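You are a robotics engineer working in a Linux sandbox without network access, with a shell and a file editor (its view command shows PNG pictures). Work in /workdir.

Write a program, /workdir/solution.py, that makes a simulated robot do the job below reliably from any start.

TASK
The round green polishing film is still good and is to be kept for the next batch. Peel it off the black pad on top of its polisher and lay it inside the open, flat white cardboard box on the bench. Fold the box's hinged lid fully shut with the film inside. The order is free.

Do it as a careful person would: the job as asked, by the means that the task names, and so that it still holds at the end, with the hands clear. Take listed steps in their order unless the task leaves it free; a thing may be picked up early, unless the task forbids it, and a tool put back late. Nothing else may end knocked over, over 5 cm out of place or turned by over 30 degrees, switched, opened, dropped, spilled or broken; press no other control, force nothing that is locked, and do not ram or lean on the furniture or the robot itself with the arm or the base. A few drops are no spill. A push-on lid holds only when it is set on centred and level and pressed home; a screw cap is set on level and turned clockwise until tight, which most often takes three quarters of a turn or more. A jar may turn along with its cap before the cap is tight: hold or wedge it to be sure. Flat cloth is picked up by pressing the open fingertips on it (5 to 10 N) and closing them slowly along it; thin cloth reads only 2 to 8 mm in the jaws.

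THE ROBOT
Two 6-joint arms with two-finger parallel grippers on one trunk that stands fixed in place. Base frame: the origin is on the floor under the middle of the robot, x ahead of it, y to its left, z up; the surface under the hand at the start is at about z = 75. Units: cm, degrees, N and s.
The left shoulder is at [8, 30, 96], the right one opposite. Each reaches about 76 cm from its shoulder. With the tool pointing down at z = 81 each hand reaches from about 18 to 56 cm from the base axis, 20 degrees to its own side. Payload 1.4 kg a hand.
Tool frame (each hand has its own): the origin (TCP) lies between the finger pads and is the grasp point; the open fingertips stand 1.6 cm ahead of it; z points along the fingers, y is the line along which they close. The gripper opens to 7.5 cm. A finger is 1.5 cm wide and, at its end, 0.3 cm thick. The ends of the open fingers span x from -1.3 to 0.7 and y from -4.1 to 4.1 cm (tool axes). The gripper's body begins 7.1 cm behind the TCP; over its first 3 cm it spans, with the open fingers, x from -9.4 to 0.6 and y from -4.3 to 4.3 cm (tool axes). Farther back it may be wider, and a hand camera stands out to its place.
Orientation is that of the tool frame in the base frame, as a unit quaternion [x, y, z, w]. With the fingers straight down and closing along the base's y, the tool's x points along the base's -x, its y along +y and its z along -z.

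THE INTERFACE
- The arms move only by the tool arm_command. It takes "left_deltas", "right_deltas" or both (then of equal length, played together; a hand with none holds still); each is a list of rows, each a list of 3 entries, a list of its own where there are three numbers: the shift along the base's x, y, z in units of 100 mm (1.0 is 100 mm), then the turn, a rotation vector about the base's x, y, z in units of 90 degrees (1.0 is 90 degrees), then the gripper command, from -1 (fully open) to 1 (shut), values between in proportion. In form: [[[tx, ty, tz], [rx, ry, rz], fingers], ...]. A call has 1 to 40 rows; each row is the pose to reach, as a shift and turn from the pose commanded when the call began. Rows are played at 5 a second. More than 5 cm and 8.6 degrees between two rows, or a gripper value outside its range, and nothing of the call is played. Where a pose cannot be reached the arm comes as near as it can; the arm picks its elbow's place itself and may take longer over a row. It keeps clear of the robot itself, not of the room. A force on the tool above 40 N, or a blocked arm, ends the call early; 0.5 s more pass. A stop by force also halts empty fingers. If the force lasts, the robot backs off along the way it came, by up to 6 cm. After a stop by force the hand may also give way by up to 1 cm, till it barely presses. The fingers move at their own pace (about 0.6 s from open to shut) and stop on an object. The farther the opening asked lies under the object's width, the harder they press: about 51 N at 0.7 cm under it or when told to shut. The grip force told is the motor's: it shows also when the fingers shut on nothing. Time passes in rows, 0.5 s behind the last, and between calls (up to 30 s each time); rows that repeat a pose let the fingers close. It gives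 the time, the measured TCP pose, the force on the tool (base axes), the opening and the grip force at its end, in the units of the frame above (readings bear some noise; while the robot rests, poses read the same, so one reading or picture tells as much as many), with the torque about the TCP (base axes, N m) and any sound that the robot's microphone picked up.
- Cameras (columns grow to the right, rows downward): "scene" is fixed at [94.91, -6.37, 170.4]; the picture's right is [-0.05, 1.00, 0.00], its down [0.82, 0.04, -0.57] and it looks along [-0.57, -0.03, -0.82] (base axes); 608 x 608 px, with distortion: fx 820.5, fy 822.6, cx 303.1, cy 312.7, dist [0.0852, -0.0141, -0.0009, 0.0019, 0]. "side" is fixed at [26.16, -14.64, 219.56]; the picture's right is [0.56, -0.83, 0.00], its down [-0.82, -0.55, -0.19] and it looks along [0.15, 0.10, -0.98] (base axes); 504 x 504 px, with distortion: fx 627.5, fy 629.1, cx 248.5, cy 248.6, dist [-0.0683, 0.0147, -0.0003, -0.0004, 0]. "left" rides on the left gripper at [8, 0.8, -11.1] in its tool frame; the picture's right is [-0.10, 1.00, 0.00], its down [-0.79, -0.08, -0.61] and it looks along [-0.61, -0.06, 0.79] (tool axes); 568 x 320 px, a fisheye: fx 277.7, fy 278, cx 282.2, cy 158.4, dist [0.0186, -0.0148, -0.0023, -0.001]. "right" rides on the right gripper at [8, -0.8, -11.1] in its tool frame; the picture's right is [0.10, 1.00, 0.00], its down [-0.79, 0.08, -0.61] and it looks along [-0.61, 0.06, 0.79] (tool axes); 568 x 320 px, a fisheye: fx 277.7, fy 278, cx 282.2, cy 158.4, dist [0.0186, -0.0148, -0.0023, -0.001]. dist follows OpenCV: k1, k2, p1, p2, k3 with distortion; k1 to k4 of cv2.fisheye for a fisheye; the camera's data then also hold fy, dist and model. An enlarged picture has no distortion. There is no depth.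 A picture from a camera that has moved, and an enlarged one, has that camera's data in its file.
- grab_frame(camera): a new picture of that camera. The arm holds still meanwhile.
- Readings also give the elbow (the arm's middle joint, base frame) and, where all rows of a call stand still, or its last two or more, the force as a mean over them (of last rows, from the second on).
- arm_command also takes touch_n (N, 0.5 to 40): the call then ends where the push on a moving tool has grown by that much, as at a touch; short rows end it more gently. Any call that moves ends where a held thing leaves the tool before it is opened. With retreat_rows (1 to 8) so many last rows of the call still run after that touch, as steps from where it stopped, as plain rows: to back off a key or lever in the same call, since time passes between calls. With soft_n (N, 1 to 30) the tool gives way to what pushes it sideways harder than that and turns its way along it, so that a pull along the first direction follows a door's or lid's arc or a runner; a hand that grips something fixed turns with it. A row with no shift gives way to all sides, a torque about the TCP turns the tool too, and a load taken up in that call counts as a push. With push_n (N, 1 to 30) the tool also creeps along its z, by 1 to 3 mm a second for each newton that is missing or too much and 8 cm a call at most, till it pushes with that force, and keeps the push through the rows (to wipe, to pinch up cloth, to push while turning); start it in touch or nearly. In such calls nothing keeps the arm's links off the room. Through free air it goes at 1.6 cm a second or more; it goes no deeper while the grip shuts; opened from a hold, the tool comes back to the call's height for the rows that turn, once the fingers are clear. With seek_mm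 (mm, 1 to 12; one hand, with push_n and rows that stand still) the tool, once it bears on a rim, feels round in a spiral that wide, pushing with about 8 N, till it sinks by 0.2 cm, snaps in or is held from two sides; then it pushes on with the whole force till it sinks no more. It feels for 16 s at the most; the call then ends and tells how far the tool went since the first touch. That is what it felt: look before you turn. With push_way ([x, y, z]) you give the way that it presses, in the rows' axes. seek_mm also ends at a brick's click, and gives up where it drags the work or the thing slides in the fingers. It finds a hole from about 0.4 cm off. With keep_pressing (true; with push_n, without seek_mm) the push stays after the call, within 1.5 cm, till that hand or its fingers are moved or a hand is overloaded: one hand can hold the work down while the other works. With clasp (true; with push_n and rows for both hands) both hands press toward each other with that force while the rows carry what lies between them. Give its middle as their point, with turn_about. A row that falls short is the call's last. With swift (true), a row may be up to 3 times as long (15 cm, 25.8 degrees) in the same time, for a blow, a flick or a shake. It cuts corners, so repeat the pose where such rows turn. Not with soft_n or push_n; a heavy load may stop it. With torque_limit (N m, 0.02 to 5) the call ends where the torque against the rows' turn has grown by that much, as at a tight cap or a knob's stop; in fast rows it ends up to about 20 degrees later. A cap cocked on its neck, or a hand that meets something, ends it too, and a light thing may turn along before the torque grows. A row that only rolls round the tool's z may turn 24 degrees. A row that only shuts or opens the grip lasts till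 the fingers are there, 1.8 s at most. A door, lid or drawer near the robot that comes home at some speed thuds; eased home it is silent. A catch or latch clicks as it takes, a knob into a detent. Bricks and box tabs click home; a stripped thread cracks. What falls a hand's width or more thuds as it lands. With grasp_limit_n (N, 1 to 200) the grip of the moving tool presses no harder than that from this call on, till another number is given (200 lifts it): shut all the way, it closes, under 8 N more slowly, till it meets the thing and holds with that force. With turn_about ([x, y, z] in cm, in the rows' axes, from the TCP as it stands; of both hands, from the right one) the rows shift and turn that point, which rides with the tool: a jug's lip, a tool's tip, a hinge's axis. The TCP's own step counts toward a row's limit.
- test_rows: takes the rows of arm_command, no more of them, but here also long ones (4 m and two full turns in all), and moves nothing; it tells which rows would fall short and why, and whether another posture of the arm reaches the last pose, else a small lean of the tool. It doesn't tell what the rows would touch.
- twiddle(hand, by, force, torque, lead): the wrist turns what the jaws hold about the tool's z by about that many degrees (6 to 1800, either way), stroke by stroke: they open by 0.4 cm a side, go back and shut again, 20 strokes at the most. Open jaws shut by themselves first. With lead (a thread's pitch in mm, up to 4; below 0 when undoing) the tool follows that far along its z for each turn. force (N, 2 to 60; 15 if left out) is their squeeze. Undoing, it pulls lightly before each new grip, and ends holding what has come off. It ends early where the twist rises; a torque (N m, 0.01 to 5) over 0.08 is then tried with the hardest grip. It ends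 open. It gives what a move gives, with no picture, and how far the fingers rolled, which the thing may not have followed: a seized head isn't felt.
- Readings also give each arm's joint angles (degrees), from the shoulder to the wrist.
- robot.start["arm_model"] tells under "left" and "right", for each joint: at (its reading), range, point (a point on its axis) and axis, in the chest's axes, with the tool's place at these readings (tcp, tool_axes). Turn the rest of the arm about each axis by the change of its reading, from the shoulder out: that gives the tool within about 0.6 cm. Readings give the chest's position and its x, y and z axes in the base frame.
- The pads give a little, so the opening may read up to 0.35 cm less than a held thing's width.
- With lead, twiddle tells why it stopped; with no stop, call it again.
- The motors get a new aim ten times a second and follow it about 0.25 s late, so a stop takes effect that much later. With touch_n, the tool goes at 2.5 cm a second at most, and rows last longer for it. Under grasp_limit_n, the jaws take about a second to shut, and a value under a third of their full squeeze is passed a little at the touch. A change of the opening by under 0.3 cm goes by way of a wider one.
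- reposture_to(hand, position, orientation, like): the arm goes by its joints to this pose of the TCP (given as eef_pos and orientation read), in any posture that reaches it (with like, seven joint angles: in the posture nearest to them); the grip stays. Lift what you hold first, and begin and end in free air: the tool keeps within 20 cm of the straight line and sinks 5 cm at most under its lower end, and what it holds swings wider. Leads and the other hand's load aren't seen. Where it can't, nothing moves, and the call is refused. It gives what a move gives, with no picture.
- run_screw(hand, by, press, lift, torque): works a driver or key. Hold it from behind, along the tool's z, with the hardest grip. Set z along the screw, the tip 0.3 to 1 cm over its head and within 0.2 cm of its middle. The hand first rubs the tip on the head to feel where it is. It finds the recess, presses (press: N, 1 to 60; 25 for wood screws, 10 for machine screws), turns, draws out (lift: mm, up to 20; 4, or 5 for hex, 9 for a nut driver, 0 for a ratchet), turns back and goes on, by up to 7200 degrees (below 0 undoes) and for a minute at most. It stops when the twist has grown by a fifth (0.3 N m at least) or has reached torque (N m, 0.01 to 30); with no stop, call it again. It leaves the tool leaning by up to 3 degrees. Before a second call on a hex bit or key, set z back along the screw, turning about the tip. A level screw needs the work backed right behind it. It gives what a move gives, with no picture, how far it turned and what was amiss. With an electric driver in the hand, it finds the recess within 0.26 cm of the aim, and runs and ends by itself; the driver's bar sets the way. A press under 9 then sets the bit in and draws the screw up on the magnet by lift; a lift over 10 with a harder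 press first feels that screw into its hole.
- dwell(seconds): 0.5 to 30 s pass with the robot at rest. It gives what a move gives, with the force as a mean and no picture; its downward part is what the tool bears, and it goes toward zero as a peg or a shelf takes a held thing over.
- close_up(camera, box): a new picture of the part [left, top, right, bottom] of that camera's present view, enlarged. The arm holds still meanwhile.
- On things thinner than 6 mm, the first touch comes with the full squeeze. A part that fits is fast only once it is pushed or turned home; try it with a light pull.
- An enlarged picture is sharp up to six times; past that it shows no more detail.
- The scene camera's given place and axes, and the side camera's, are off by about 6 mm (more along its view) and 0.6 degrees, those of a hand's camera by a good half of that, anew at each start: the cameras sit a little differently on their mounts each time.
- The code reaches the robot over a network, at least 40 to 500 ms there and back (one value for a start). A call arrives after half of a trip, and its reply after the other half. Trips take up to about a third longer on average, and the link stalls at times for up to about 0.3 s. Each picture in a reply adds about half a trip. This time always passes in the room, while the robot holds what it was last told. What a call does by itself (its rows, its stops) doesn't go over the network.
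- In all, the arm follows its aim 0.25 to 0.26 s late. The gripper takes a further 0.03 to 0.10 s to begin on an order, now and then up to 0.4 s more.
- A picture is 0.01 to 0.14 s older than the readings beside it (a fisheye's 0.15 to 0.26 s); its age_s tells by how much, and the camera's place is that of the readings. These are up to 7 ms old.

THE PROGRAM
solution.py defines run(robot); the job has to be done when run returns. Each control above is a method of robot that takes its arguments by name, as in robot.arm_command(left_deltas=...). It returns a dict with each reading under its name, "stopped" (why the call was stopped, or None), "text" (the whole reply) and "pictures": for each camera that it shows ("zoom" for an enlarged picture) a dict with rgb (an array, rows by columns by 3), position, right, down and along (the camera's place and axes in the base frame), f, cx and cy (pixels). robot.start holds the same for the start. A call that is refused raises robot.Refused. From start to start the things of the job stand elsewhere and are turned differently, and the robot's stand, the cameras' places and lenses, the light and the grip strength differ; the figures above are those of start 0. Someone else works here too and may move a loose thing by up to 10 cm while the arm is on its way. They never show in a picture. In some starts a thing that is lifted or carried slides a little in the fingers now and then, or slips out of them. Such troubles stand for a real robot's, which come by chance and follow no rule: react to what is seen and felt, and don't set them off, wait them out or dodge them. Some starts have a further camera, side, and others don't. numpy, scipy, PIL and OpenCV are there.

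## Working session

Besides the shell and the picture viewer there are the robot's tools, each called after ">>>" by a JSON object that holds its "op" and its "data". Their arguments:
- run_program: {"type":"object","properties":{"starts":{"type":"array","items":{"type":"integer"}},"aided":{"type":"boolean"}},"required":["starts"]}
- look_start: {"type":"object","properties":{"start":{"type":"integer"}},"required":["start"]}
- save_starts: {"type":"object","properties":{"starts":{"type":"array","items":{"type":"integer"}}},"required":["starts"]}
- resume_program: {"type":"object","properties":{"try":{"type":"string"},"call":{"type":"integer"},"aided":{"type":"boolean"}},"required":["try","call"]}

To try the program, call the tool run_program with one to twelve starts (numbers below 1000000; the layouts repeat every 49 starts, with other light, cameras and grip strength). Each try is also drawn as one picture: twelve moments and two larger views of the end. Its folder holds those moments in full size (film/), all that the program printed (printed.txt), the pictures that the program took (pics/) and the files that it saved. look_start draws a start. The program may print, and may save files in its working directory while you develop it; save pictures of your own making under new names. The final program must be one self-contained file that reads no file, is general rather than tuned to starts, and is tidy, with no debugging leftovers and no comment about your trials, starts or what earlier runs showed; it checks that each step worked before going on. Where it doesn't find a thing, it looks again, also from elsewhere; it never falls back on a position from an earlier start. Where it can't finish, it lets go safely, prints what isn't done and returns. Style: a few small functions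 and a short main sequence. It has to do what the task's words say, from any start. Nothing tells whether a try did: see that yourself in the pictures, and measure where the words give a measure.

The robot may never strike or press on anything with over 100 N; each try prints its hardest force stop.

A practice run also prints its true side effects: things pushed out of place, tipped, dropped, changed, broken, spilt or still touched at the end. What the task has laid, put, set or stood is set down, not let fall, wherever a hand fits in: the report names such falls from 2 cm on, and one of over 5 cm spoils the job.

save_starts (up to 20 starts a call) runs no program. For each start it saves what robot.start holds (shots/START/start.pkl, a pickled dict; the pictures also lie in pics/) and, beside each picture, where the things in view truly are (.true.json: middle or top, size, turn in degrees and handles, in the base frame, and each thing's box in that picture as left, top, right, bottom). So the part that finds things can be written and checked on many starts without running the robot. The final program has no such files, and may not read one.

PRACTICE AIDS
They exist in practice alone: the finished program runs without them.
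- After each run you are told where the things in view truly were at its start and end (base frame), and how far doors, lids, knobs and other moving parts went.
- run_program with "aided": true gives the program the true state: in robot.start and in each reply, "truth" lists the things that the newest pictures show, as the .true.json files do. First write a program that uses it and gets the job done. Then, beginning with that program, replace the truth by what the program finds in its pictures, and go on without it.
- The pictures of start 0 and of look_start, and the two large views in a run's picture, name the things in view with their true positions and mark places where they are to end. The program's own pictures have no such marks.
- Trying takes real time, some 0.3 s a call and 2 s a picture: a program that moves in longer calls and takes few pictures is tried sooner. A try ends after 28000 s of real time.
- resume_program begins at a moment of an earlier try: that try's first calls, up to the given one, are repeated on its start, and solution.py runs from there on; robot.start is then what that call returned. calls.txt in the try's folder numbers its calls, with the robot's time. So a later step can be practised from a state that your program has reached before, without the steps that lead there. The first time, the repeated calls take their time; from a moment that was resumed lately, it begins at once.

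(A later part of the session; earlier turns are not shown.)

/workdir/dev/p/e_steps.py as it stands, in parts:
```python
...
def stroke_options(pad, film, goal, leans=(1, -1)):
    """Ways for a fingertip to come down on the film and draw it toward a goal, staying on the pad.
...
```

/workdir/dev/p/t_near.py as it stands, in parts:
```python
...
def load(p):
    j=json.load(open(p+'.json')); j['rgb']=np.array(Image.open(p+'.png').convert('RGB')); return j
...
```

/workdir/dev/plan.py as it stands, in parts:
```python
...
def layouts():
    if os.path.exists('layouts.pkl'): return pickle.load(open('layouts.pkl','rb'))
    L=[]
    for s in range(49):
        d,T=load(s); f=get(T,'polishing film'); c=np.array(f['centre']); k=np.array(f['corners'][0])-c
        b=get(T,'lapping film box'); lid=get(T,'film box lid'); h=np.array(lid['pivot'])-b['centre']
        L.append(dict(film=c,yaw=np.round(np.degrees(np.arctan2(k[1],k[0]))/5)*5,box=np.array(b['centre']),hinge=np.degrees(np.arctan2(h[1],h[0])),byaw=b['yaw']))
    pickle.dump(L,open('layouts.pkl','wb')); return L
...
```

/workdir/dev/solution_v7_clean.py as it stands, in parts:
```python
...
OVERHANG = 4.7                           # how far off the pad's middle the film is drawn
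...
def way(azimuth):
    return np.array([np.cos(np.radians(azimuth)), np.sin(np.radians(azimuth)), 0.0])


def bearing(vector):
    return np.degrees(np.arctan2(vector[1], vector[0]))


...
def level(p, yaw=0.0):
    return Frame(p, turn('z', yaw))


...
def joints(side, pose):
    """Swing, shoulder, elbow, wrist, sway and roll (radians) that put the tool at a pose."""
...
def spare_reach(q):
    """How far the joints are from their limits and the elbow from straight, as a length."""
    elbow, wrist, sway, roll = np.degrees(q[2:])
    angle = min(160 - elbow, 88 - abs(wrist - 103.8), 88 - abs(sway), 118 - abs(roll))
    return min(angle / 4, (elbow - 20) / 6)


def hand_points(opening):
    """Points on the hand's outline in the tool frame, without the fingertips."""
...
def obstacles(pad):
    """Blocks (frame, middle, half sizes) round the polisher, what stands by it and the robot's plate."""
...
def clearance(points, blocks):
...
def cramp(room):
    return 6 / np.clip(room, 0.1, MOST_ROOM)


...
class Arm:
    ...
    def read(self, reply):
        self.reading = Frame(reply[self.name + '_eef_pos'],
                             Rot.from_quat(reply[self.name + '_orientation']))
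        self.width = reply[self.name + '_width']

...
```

```bash
cd /workdir; python3 dev/strokes.py 075; echo; grep -E 'sight_film|choose|slide_film:[0-9]+\+' runs/075_start5218/log.txt | cut -c1-150 | head -70
```

```text
5150 L5 [1.2] 2.6 [1.3] 4.7 | looks -0.21/-0.09(0.59) -0.04/-0.27(0.57) | off [0.3  0.35 0.  ] [0.23 0.31 0.  ] | draws 0 folds 1 cling 0.024
5213 L19 [1.3] 2.4 [1.3] 4.6 | looks -0.51/-0.15(0.62) -0.64/-0.17(0.51) | off [ 0.01 -0.35  0.  ] [-0.03 -0.32  0.  ] | draws 0 folds 1 cling 0.000
5218 L24 [0.8] 0.4 [0.8] 0.4 [0.7] 0.7 [0.7] 8.1 [1.9] 3.0 [1.4] 4.8 | looks 1.09/-0.78(0.57) 1.32/-0.68(0.56) | off [0.4  0.32 0.  ] [0.27 0.35 0.  ] | draws 0 folds 1 cling 0.000
5259 L16 [1.3] 2.1 [0.7] 4.4 | looks 0.20/-0.37(0.62) 0.27/-0.34(0.61) | off [0.15 0.33 0.  ] [0.14 0.31 0.  ] | draws 0 folds 1 cling 0.000
5267 L24 [1.3] 1.1 [1.2] 2.6 [1.2] 4.7 | looks 0.30/-0.62(0.66) 0.62/-0.55(0.64) | off [0.26 0.29 0.  ] [0.16 0.32 0.  ] | draws 0 folds 1 cling 0.000
5289 L46 [1.3] 0.7 [1.3] 1.9 [1.1] 3.3 [1.3] 4.3 | looks -0.06/-0.10(0.67) 0.13/-0.10(0.50) | off [-0.08  0.27  0.  ] [-0.08  0.11  0.  ] | draws 0 folds 1 cling 0.010
5316 L24 [1.3] 0.7 [1.2] 2.7 [1.2] 4.5 | looks 0.36/-0.54(0.62) 0.64/-0.49(0.60) | off [-0.14  0.41  0.  ] [-0.36  0.45  0.  ] | draws 0 folds 1 cling 0.000

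   #20 sight_film -> <[ 76.8   18.4  102.02] yaw 0.6 tilt [-0.5  1.8]> 
   #24 sight_film -> <[ 76.4   17.64 102.03] yaw -0.4 tilt [-0.  0.]> 
   choose pen 1.75 reach 2.9 clear 3.2 heading -47 tilt 77 q [  8.  50.  38. 124.  53.  38.]
#28 slide_film:700+ l t 62.3 cmd [ 72.16  21.77 102.74] lag [-0.11  0.15  0.35] dR [ 0.1 -0.3 -0. ] w 0.0 F [ 7.1 -1.2  1.9] cl 3.0 el 38
#29 slide_film:700+ l t 63.8 cmd [ 72.16  21.77 101.79] lag [0.18 0.13 1.08] dR [ 0.1 -1.8 -0.2] w 0.0 F [-2.2  1.1  2.5] cl 2.5 el 39
#30 slide_film:700+ l t 64.6 cmd [ 72.16  21.77 101.57] lag [0.21 0.13 1.31] dR [ 0.2 -2.1 -0.2] w 0.0 F [4.9 0.  3.3] cl 2.3 el 41
#31 slide_film:701+ l t 66.7 cmd [ 70.96  22.69 101.57] lag [ 0.6  -0.29  1.34] dR [ 0.3 -3.2 -0. ] w 0.0 F [ 8.2 -0.3  2.8] cl 2.3 el 42
#32 slide_film:701+ l t 67.9 cmd [ 70.57  23.11 101.57] lag [ 0.46 -0.28  0.81] dR [ 0.1 -2.1 -0.3] w 0.0 F [12.2 -0.6  1.9] cl 2.3 el 48
   #38 sight_film -> <[ 75.99  17.42 102.11] yaw 0.8 tilt [-0.1  0. ]> 
   choose pen 1.75 reach 3.0 clear 3.2 heading -47 tilt 77 q [  8.  51.  39. 124.  53.  38.]
#42 slide_film:700+ l t 92.9 cmd [ 72.09  21.84 102.32] lag [0.05 0.14 0.6 ] dR [ 0.2 -0.9 -0.3] w 0.0 F [-4.   0.5  0.6] cl 2.8 el 38
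#43 slide_film:700+ l t 94.4 cmd [ 72.09  21.84 101.32] lag [0.3  0.07 1.54] dR [ 0.1 -2.6 -0.3] w 0.0 F [5.5 1.7 4.5] cl 2.1 el 40
#44 slide_film:701+ l t 96.5 cmd [ 70.92  22.88 101.32] lag [ 0.78 -0.42  1.54] dR [ 0.2 -3.7 -0.1] w 0.0 F [ 7.  -1.5  2.1] cl 2.1 el 43
#45 slide_film:701+ l t 97.7 cmd [ 70.44  23.37 101.32] lag [ 0.29 -0.12  0.05] dR [-0.1 -1.  -0. ] w 0.0 F [4.4 1.  1.4] cl 2.1 el 48
#46 slide_film:701+ l t 99.0 cmd [ 70.93  23.07 101.32] lag [-0.12 -0.03  0.81] dR [ 0.  -1.1 -0.2] w 0.0 F [-7.7 -1.5 -1.3] cl 2.1 el 48
   #52 sight_film -> <[ 76.08  17.91 102.1 ] yaw -0.0 tilt [-0.   0.1]> 
   choose pen 1.81 reach 3.2 clear 3.3 heading -47 tilt 77 q [  8.  51.  40. 124.  53.  38.]
#56 slide_film:700+ l t 123.3 cmd [ 71.88  22.07 102.52] lag [-0.12  0.19  0.46] dR [ 0.1 -0.5 -0.2] w 0.0 F [1.6 0.9 1.4] cl 3.1 el 39
#57 slide_film:700+ l t 124.8 cmd [ 71.88  22.07 101.38] lag [0.24 0.13 1.47] dR [ 0.1 -2.6 -0.3] w 0.0 F [-2.6 -0.6  1.4] cl 2.1 el 41
#58 slide_film:701+ l t 126.5 cmd [ 70.92  22.71 101.38] lag [ 0.61 -0.15  1.49] dR [ 0.1 -3.5 -0.1] w 0.0 F [ 8.2 -0.3  2. ] cl 2.1 el 44
#59 slide_film:701+ l t 127.5 cmd [ 70.56  23.   101.38] lag [ 0.72 -0.33  1.5 ] dR [ 0.1 -3.5 -0.1] w 0.0 F [ 7.4 -1.2  3. ] cl 2.1 el 49
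#60 slide_film:701+ l t 128.4 cmd [ 70.45  23.17 101.38] lag [ 0.49 -0.16  0.7 ] dR [ 0.  -1.6  0. ] w 0.0 F [ 5.2 -0.1  1.8] cl 2.1 el 50
   #66 sight_film -> <[ 75.92  18.14 102.08] yaw -0.5 tilt [-0.1  0.1]> 
   choose pen 1.42 reach 2.6 clear 3.0 heading -47 tilt 77 q [  8.  49.  37. 124.  53.  38.]
#70 slide_film:700+ l t 153.7 cmd [ 72.51  21.41 102.13] lag [0.11 0.14 0.79] dR [ 0.2 -1.1 -0.2] w 0.0 F [1.5 0.6 1.5] cl 2.5 el 35
#71 slide_film:700+ l t 155.2 cmd [ 72.51  21.41 101.02] lag [0.41 0.11 1.84] dR [ 0.2 -3.4 -0.5] w 0.0 F [6.6 2.  4.5] cl 1.8 el 38
#72 slide_film:701+ l t 157.6 cmd [ 70.75  22.72 101.02] lag [ 0.68 -0.4   1.84] dR [ 0.3 -4.1 -0.5] w 0.0 F [13.7 -0.8  2.7] cl 1.8 el 41
#73 slide_film:701+ l t 158.9 cmd [ 70.48  23.23 101.02] lag [ 0.46 -0.1   1.17] dR [ 0.  -2.5 -0.4] w 0.0 F [6.7 0.2 1.5] cl 1.8 el 50
#74 slide_film:701+ l t 160.0 cmd [ 70.7   22.94 101.02] lag [0.05 0.04 0.7 ] dR [ 0.1 -1.2 -0.3] w 0.0 F [-4.4 -0.8  0.1] cl 1.8 el 49
   #80 sight_film -> <[ 72.08  24.48 105.14] yaw 1.4 tilt [ 4.8 -0.7]> 
   choose pen 1.42 reach 3.0 clear 2.2 heading -47 tilt 82 q [ 10.  52.  46. 110.  56.  22.]
#84 slide_film:700+ l t 185.4 cmd [ 71.97  22.34 102.32] lag [0.03 0.16 1.  ] dR [ 0.2 -1.1 -0.1] w 0.0 F [2.6 1.  1.4] cl 2.3 el 43
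#85 slide_film:700+ l t 186.6 cmd [ 71.97  22.34 101.42] lag [0.07 0.12 1.42] dR [ 0.3 -1.9 -0.1] w 0.0 F [6.7 0.5 2.2] cl 1.4 el 45
#86 slide_film:700+ l t 187.7 cmd [ 71.97  22.34 100.94] lag [0.14 0.14 1.83] dR [ 0.4 -2.6 -0.1] w 0.0 F [2.2 1.9 2.2] cl 1.0 el 47
#87 slide_film:701+ l t 191.3 cmd [ 72.9   18.78 100.94] lag [0.2  0.79 1.83] dR [ 0.4 -3.1  0.6] w 0.0 F [-14.8   0.4  -1.1] cl 1.0 el 43
#88 slide_film:701+ l t 192.6 cmd [ 72.84  18.13 100.94] lag [0.3  1.02 1.89] dR [ 0.3 -2.9  1. ] w 0.0 F [-0.2  0.1  1.8] cl 1.0 el 43
#89 slide_film:701+ l t 193.5 cmd [ 72.75  17.9  100.94] lag [0.38 0.95 1.9 ] dR [ 0.3 -3.   0.8] w 0.0 F [2.1 1.3 2.7] cl 1.0 el 43
   #95 sight_film -> <[ 77.07  20.51 102.08] yaw -0.4 tilt [0.1 0.3]> 
   choose pen 1.55 reach 2.9 clear 2.8 heading -37 tilt 82 q [  8.  49.  43. 108.  44.  -2.]
#99 slide_film:700+ l t 219.9 cmd [ 73.97  21.78 102.41] lag [-0.07  0.24  0.83] dR [ 0.1 -0.6  0. ] w 0.0 F [0.9 0.  2. ] cl 2.4 el 38
#100 slide_film:700+ l t 221.4 cmd [ 73.97  21.78 101.34] lag [0.07 0.22 1.5 ] dR [ 0.1 -1.7 -0.1] w 0.0 F [-7.7  0.8  0.1] cl 1.4 el 39
#101 slide_film:700+ l t 222.6 cmd [ 73.97  21.78 100.94] lag [0.15 0.22 1.89] dR [ 0.1 -2.6 -0. ] w 0.0 F [-5.6 -0.4  2.3] cl 1.0 el 41
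#102 slide_film:701+ l t 226.2 cmd [ 70.39  22.04 100.94] lag [0.79 0.16 1.86] dR [ 0.3 -4.   0.7] w 0.0 F [ 6.9 -0.4  1.5] cl 1.0 el 43
#103 slide_film:701+ l t 227.5 cmd [ 69.75  22.1  100.94] lag [0.6  0.16 1.41] dR [ 0.3 -3.1  0.6] w 0.0 F [ 6.5 -0.7  2. ] cl 1.0 el 60
#104 slide_film:701+ l t 228.4 cmd [ 69.94  22.1  100.94] lag [0.41 0.11 1.36] dR [ 0.3 -3.1  0.5] w 0.0 F [-2.3 -0.4 -0.3] cl 1.0 el 61
   #110 sight_film -> <[ 73.82  21.66 102.16] yaw 1.0 tilt [-0.1  1. ]> 
   choose pen 2.50 reach 5.7 clear 1.8 heading -28 tilt 66 q [ 12.  64.  56. 128.  36. -71.]
   #113 sight_film -> <[ 74.84  21.25 101.38] yaw -0.3 tilt [-0.2  1.3]> 
   #116 sight_film -> <[ 74.87  20.82 101.48] yaw -0.9 tilt [-0.2  1.3]> 
   choose pen 0.90 reach 4.2 clear 3.2 heading -17 tilt 30 q [-42.  45.  45. 152. -12.  68.]
   choose pen 1.98 reach 4.5 clear 3.7 heading 41 tilt 25 q [ -2.  51.  48. 164. -17.  49.]
```

```bash
cd /workdir; sed -n '/#74 slide/,/#80 sight_film/p' runs/075_start5218/log.txt | cut -c1-150; python3 - <<'E'
from PIL import Image
import glob
p=sorted(glob.glob('runs/075_start5218/pics/*.png'))
z=[i for i,f in enumerate(p) if f.endswith('zoom.png')]
sel=[p[z[5]],p[z[6]-2],p[z[6]],p[z[7]]]; print(sel)
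out=Image.new('RGB',(1100,900))
for j,f in enumerate(sel):
    i=Image.open(f).convert('RGB')
    if 'left' not in f: i=i.resize((450,450))
    out.paste(i,((j%2)*500,(j//2)*450))
out.save('dev/v.png')
E
```

```text
#74 slide_film:701+ l t 160.0 cmd [ 70.7   22.94 101.02] lag [0.05 0.04 0.7 ] dR [ 0.1 -1.2 -0.3] w 0.0 F [-4.4 -0.8  0.1] cl 1.8 el 49
#75 slide_film:702 l t 163.3 cmd [ 71.16  22.83 107.02] lag [-0.21  0.05  0.81] dR [ 0.1 -1.1 -0.2] w 0.0 F [-8.  -0.3 -3.1] cl 2.2 el 32
   cling score 0.000 
   #76 film_clings -> False 
#77 slide_film:704 l t 165.6 cmd [ 67.74  26.53 111.02] lag [ 0.42  0.   -0.83] dR [-0.2  0.5  0.2] w 0.0 F [ 5.  -0.3 -0.1] cl 5.5 el 33
#78 look_at_pad:579 l t 171.7 cmd [ 59.62  20.56 114.02] lag [ 0.27  0.07 -0.55] dR [-0.4  0.5 -0.2] w 0.0 F [-2.5  0.8 -3.1] cl 4.5 el 38
   #80 find_disc -> 72.12 [ 74.86  23.12 103.02] 
   fit_film -> <[ 72.08  24.48 105.14] yaw 1.4 tilt [ 4.8 -0.7]> clear 0.39 [0.02 0.18 0.71 0.66]
   #80 find_film -> <[ 72.08  24.48 105.14] yaw 1.4 tilt [ 4.8 -0.7]> 
   #80 sight_film -> <[ 72.08  24.48 105.14] yaw 1.4 tilt [ 4.8 -0.7]> 
['runs/075_start5218/pics/088_zoom.png', 'runs/075_start5218/pics/100_left.png', 'runs/075_start5218/pics/105_zoom.png', 'runs/075_start5218/pics/123_zoom.png']
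```

View /workdir/dev/v.png

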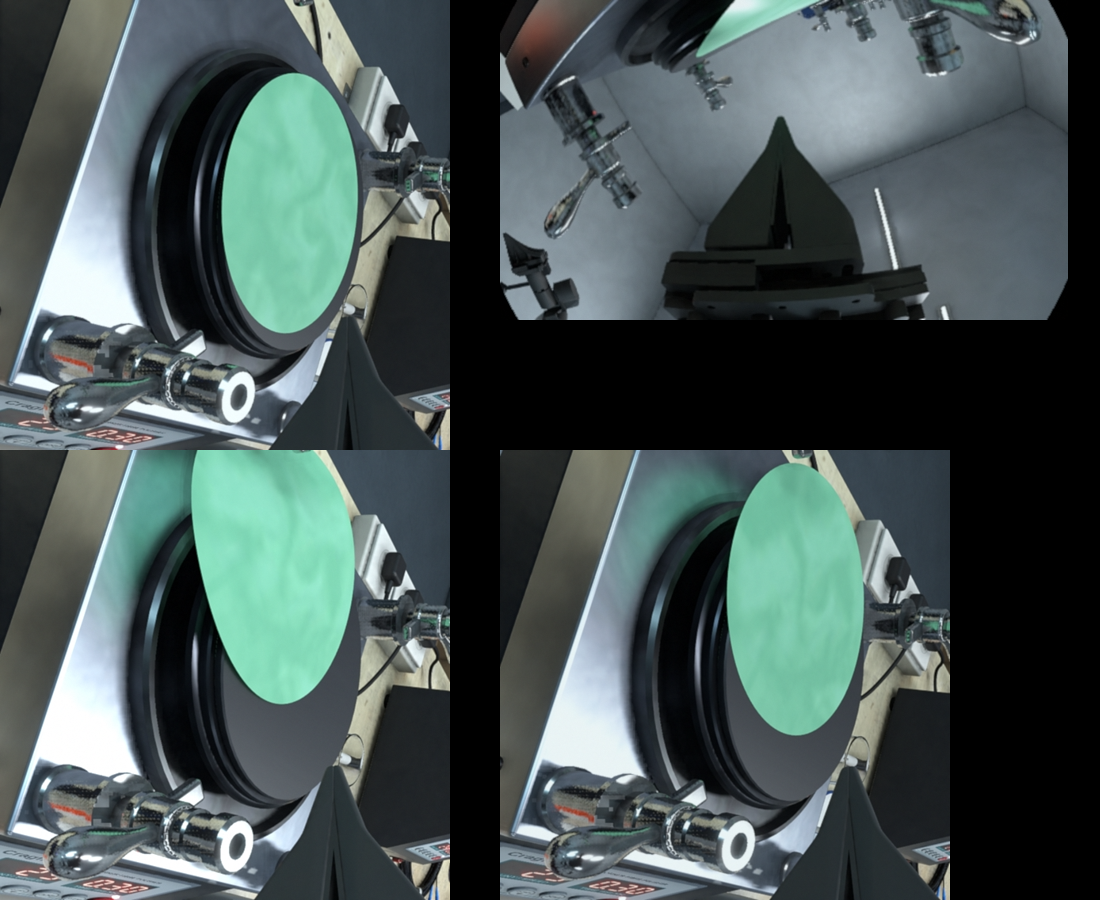

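```bash
cd /workdir/dev/p
cat > t_l24.py <<'E'
import sys,pickle,time
for f in ('a_head','b_see','c_plan','d_arm','e_steps'): exec(open(f+'.py').read())
L=pickle.load(open('../layouts.pkl','rb'))
class A: pass
for k in (24,46):
    l=L[k]; pad=level(l['film'],l['yaw']); a=A(); a.side=1; a.offsets=np.zeros(6); rows=[]
    for face,asl in product((90,180,270),(-15,0,15)):
        goal=pad.out(OVERHANG*way(face+asl))
        for pen,r in stroke_options(pad,pad,goal):
            qs=[joints(1,p) for p in r]; re=min(spare_reach(q) for q in qs)
            if re<.8: continue
            cl=clearance(np.vstack([p.out(hand_points(0)) for p in r]),obstacles(pad))
            e=r[2].R.as_euler('ZYZ',degrees=True); ln=np.linalg.norm(r[3].p-r[2].p)
            rows.append((round(ln,1),pen+cramp(min(re,cl))+abs(asl)/50,'gap %d sk%3.0f t%.0f r%3.0f len%.1f re%.1f cl%.1f el %s'%(face+asl,(e[0]-bearing(pad.p-goal)+180)%360-180,180-e[1],e[2],ln,re,cl,[round(np.degrees(q[2])) for q in qs])))
    for ln in sorted(set(r[0] for r in rows)):
        for r in sorted([r for r in rows if r[0]==ln],key=lambda r:r[1])[:4]: print(k,'%.2f'%r[1],r[2])
E
python3 t_l24.py
```

```text
24 3.72 gap 90 sk  0 t77 r 20 len1.4 re3.0 cl3.2 el [41, 39, 38, 44]
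24 4.00 gap 90 sk 20 t72 r-26 len1.4 re2.9 cl2.5 el [40, 38, 37, 43]
24 4.03 gap 90 sk 10 t77 r-20 len1.4 re2.8 cl3.6 el [41, 38, 37, 43]
24 4.29 gap 90 sk  0 t82 r 10 len1.4 re3.8 cl2.9 el [47, 44, 43, 48]
24 3.88 gap 90 sk  0 t82 r 10 len2.7 re3.0 cl2.9 el [44, 40, 38, 48]
24 4.05 gap 90 sk 10 t82 r-10 len2.7 re4.0 cl2.9 el [50, 45, 44, 53]
24 4.17 gap 90 sk  0 t77 r 20 len2.7 re2.1 cl2.9 el [37, 34, 33, 44]
24 4.33 gap 90 sk 20 t72 r-26 len2.7 re1.9 cl1.9 el [36, 32, 32, 44]
24 4.23 gap 90 sk 10 t82 r-10 len3.9 re3.1 cl2.3 el [46, 40, 38, 53]
24 4.41 gap 105 sk-10 t82 r 10 len3.9 re3.5 cl2.4 el [53, 45, 41, 58]
24 4.45 gap 90 sk  0 t82 r 10 len3.9 re2.0 cl2.9 el [40, 34, 32, 48]
24 4.48 gap 90 sk 10 t82 r 10 len3.9 re4.1 cl2.1 el [51, 46, 44, 58]
24 4.79 gap 105 sk-10 t82 r 10 len4.7 re2.6 cl2.0 el [50, 40, 35, 57]
24 4.82 gap 90 sk 10 t82 r 10 len4.7 re3.3 cl1.8 el [48, 42, 40, 57]
24 4.96 gap 75 sk 20 t82 r 10 len4.7 re2.0 cl2.0 el [32, 32, 33, 47]
24 5.26 gap 105 sk-10 t77 r 20 len4.7 re1.5 cl1.8 el [43, 33, 29, 53]
46 4.84 gap 90 sk 10 t82 r 10 len1.4 re3.4 cl2.5 el [40, 42, 43, 47]
46 4.97 gap 90 sk 20 t77 r-20 len1.4 re2.1 cl2.2 el [33, 36, 37, 42]
46 5.19 gap 180 sk-10 t82 r 10 len1.4 re3.2 cl2.2 el [39, 40, 40, 44]
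46 5.31 gap 90 sk 10 t77 r 20 len1.4 re2.1 cl1.8 el [33, 36, 38, 42]
46 4.66 gap 90 sk 10 t82 r 10 len2.7 re2.9 cl2.3 el [38, 39, 39, 47]
46 5.22 gap 105 sk-10 t82 r 10 len2.7 re2.6 cl2.1 el [43, 38, 36, 47]
46 5.33 gap 90 sk 10 t77 r 20 len2.7 re1.6 cl1.7 el [29, 33, 34, 43]
46 5.34 gap 180 sk-10 t82 r 10 len2.7 re2.6 cl1.8 el [36, 36, 36, 45]
46 4.48 gap 90 sk 10 t82 r 10 len3.9 re2.4 cl2.1 el [34, 35, 35, 47]
46 5.98 gap 105 sk-10 t82 r 10 len3.9 re1.5 cl2.4 el [38, 32, 29, 47]
46 6.18 gap 105 sk  0 t82 r-10 len3.9 re2.8 cl1.3 el [45, 39, 37, 52]
46 6.30 gap 180 sk-10 t82 r 10 len3.9 re1.8 cl1.3 el [32, 31, 31, 44]
46 4.82 gap 90 sk 10 t82 r 10 len4.7 re1.8 cl1.8 el [32, 31, 31, 46]
46 7.98 gap 165 sk 10 t82 r-10 len4.7 re1.5 cl1.0 el [41, 32, 29, 51]
46 8.31 gap 105 sk  0 t82 r 10 len4.7 re3.3 cl0.9 el [48, 42, 40, 58]
46 8.33 gap 75 sk 30 t82 r 10 len4.7 re1.0 cl1.4 el [26, 34, 37, 45]
```

```bash
cd /workdir/dev/p; ls; cat build.sh; wc -l *.py; cat c_plan.py
```

```text
a_head.py
b_see.py
build.sh
c_plan.py
d_arm.py
e_steps.py
m_f2.py
m_new.py
m_old.py
res.sh
t_box.py
t_box2.py
t_cal.py
t_false.py
t_fold.py
t_fold2.py
t_fold3.py
t_fold4.py
t_glare.py
t_glare2.py
t_inbox.py
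t_l24.py
t_lid.py
t_look.py
t_near.py
t_off.py
t_pad.py
t_peel.py
t_peel2.py
t_place.py
t_plan.py
t_plan2.py
t_plate.py
t_prof.py
t_rest.py
t_ring.py
t_roll.py
t_roll2.py
t_scene.py
t_scene2.py
t_shut.py
t_sight.py
t_sight2.py
t_sim.py
t_snag.py
t_snag2.py
t_snag3.py
t_stroke.py
t_strokes_all.py
t_tip.py
t_tip2.py
t_tip3.py
t_tray.py
t_tray2.py
t_tray3.py
t_tray4.py
t_warp.py
t_wd.py
t_x.py
x_cling.py
x_data.py
x_f2.py
x_f3.py
x_fold.py
x_free.py
x_free2.py
x_lay.py
x_lift.py
x_lift0.py
x_looks.py
x_many.py
x_many2.py
x_many3.py
x_moved.py
x_nudge.py
x_osc.py
x_put.py
x_rem.py
x_stop.py
x_stroke.py
z_dbg.py
z_opt.py
z_res.py
z_set.py
z_shot.py
#!/bin/bash
cd /workdir/dev/p; cat a_head.py b_see.py c_plan.py d_arm.py e_steps.py $@ > /workdir/solution.py; python3 -c "exec(open('/workdir/solution.py').read())" && wc -l /workdir/solution.py
    85 a_head.py
   185 b_see.py
   106 c_plan.py
   130 d_arm.py
   433 e_steps.py
    13 m_f2.py
     7 m_new.py
     5 m_old.py
    25 t_box.py
    15 t_box2.py
    34 t_cal.py
    23 t_false.py
    22 t_fold.py
    17 t_fold2.py
    17 t_fold3.py
    13 t_fold4.py
    35 t_glare.py
    39 t_glare2.py
    24 t_inbox.py
    16 t_l24.py
    20 t_lid.py
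    13 t_look.py
    35 t_near.py
    14 t_off.py
    24 t_pad.py
    42 t_peel.py
    13 t_peel2.py
    10 t_place.py
    25 t_plan.py
    20 t_plan2.py
    17 t_plate.py
    10 t_prof.py
    12 t_rest.py
    14 t_ring.py
    11 t_roll.py
    20 t_roll2.py
    10 t_scene.py
    12 t_scene2.py
    19 t_shut.py
    31 t_sight.py
    30 t_sight2.py
    67 t_sim.py
     9 t_snag.py
    24 t_snag2.py
    19 t_snag3.py
    25 t_stroke.py
    34 t_strokes_all.py
    29 t_tip.py
    20 t_tip2.py
    20 t_tip3.py
    36 t_tray.py
    28 t_tray2.py
    27 t_tray3.py
    28 t_tray4.py
    14 t_warp.py
    10 t_wd.py
    40 t_x.py
    17 x_cling.py
    35 x_data.py
     3 x_f2.py
    11 x_f3.py
    23 x_fold.py
    14 x_free.py
    24 x_free2.py
     5 x_lay.py
    10 x_lift.py
     2 x_lift0.py
    22 x_looks.py
    40 x_many.py
    47 x_many2.py
    33 x_many3.py
    31 x_moved.py
     6 x_nudge.py
    12 x_osc.py
     7 x_put.py
    24 x_rem.py
     3 x_stop.py
    12 x_stroke.py
   103 z_dbg.py
     1 z_opt.py
    22 z_res.py
     2 z_set.py
     1 z_shot.py
  2586 total


# ---------------------------------------------------------------- planning

def joints(side, pose):
    """Swing, shoulder, elbow, wrist, sway and roll (radians) that put the tool at a pose."""
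    wrist = pose.out(-WRIST) - [6, 30 * side, 96]
    swing = np.arctan2(wrist[1], wrist[0])
    pitch, sway, roll = (Rot.from_euler('z', -swing) * pose.R).as_euler('YXZ')
    pitch %= 2 * np.pi
    out = np.hypot(*wrist[:2]) - 2 - WRIST_LINK * np.sin(pitch)
    high = wrist[2] - WRIST_LINK * np.cos(pitch)
    elbow = np.arccos(np.clip((out**2 + high**2 - UPPER_ARM**2 - FOREARM**2)
                              / (2 * UPPER_ARM * FOREARM), -1, 1))
    shoulder = np.arctan2(high, out) + np.angle(UPPER_ARM + FOREARM * np.exp(1j * elbow))
    return np.array([swing, shoulder, elbow, pitch + shoulder - elbow, sway, roll])


def links(side, q):
    """Where the elbow, the forearm's end and the wrist's centre are."""
    ends = np.cumsum([2 + UPPER_ARM * np.exp(1j * q[1]), FOREARM * np.exp(1j * (q[1] - q[2])),
                      WRIST_LINK * 1j * np.exp(-1j * (q[3] - q[1] + q[2]))])
    return [6, 30 * side, 96] + np.outer(ends.real, way(np.degrees(q[0]))) + np.outer(ends.imag, UP)


def tool_pose(side, q):
    R = Rot.from_euler('z', q[0]) * Rot.from_euler('YXZ', [q[3] - q[1] + q[2], q[4], q[5]])
    return Frame(links(side, q)[2] + R.apply(WRIST), R)


def spare_reach(q):
    """How far the joints are from their limits and the elbow from straight, as a length."""
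    elbow, wrist, sway, roll = np.degrees(q[2:])
    angle = min(160 - elbow, 88 - abs(wrist - 103.8), 88 - abs(sway), 118 - abs(roll))
    return min(angle / 4, (elbow - 20) / 6)


def hand_points(opening):
    """Points on the hand's outline in the tool frame, without the fingertips."""
    parts = [((-9.4, 0.6), (-4.3, 4.3), (-9.5, -7.1)), ((-7.3, -1.5), (-2.9, 2.9), (-22, -10)),
             ((7.2, 10.2), (-2.1, 2.1), (-13.4, -10.4)), ((-1.5, 7.2), (-1, 1), (-12.7, -11.5))]
    for z, back, thick in ((-2, 3.3, 1.6), (-4, 4.6, 2.3), (-5.5, 8.3, 2.6)):
        parts.append(((-back, 0.6), (-opening / 2 - thick, opening / 2 + thick), (z, z)))
    return np.array([point for part in parts for point in product(
        *(np.linspace(a, b, int(np.ceil((b - a) / 2.5)) + 1) for a, b in part))])


def obstacles(pad):
    """Blocks (frame, middle, half sizes) round the polisher, what stands by it and the robot's plate."""
    blocks = [((0, 0, -12), (12, 12, 12)), ((0, 0, -16), (14.8, 12, 8.5)),
              ((0, 0, -18.5), (17.6, 12, 5)), ((0, 0, -15.5), (17.5, 40, 8)),
              ((-20.1, -31.3, -18.5), (6.5, 8, 5)), ((0, 48.9, -3.2), (13, 13, 12)),
              ((0, 0, -24), (80, 80, 1))]
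    for x, y in product((-1, 1), repeat=2):
        corner = np.array([x, y, 0])
        blocks += [(corner * POST_OFF + 4.4 * UP, (1.4, 1.4, 4.4)),
                   (corner * (POST_OFF - 1.2) + 4.2 * UP, (1, 1, 0.5)),
                   (corner * (POST_OFF + 2) + 6.2 * UP, (2.6, 2.6, 1.2))]
    return [(level([0, 0, 82]), 0, (15, 45, 3.5))] + [(pad, PLATE + at, half) for at, half in blocks]


def lid_frame(box, angle):
    """Origin on the hinge, x along the lid, z out of its inner face."""
    return Frame(box.out(HINGE), box.R * turn('y', 180 + angle))


def lid_blocks(box):
    """Blocks round the open lid and its tab."""
    lid = lid_frame(box, LID_OPEN)
    return [(lid, (7.1, 0, 0), (7.1, 7, 0.1)), (lid, (14.6, 0, 0), (0.6, 1.5, 0.1))]


def clearance(points, blocks):
    least = np.inf
    for frame, middle, half in blocks:
        over = np.abs(frame.into(points) - middle) - half
        gaps = np.linalg.norm(np.maximum(over, 0), axis=1) + np.minimum(over.max(axis=1), 0)
        least = min(least, gaps.min())
    return least


def cramp(room):
    return 6 / np.clip(room, 0.1, MOST_ROOM)


def cheapest(arm, options, blocks, opening=0.0):
    """Cost and poses of the (penalty, poses) option that best keeps off joint limits and blocks."""
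    hand, least, best = hand_points(opening), 25.0, None
    for penalty, poses in sorted(options, key=lambda option: option[0]):
        if penalty + cramp(MOST_ROOM) >= least:
            break
        postures = [joints(arm.side, pose) for pose in poses]
        room = min(spare_reach(q - arm.offsets) for q in postures)
        if penalty + cramp(room) < least:
            forearms = [np.linspace(*links(arm.side, q)[:2], 8) - 3.5 * UP for q in postures]
            room = min(room, clearance(np.vstack([pose.out(hand) for pose in poses] + forearms), blocks))
            if penalty + cramp(room) < least:
                least, best = penalty + cramp(room), poses
    return least, best


def choose(arm, options, blocks, opening=0.0):
    _, poses = cheapest(arm, options, blocks, opening)
    if poses is None:
        raise GiveUp('there is no room for the hand')
    return poses
```

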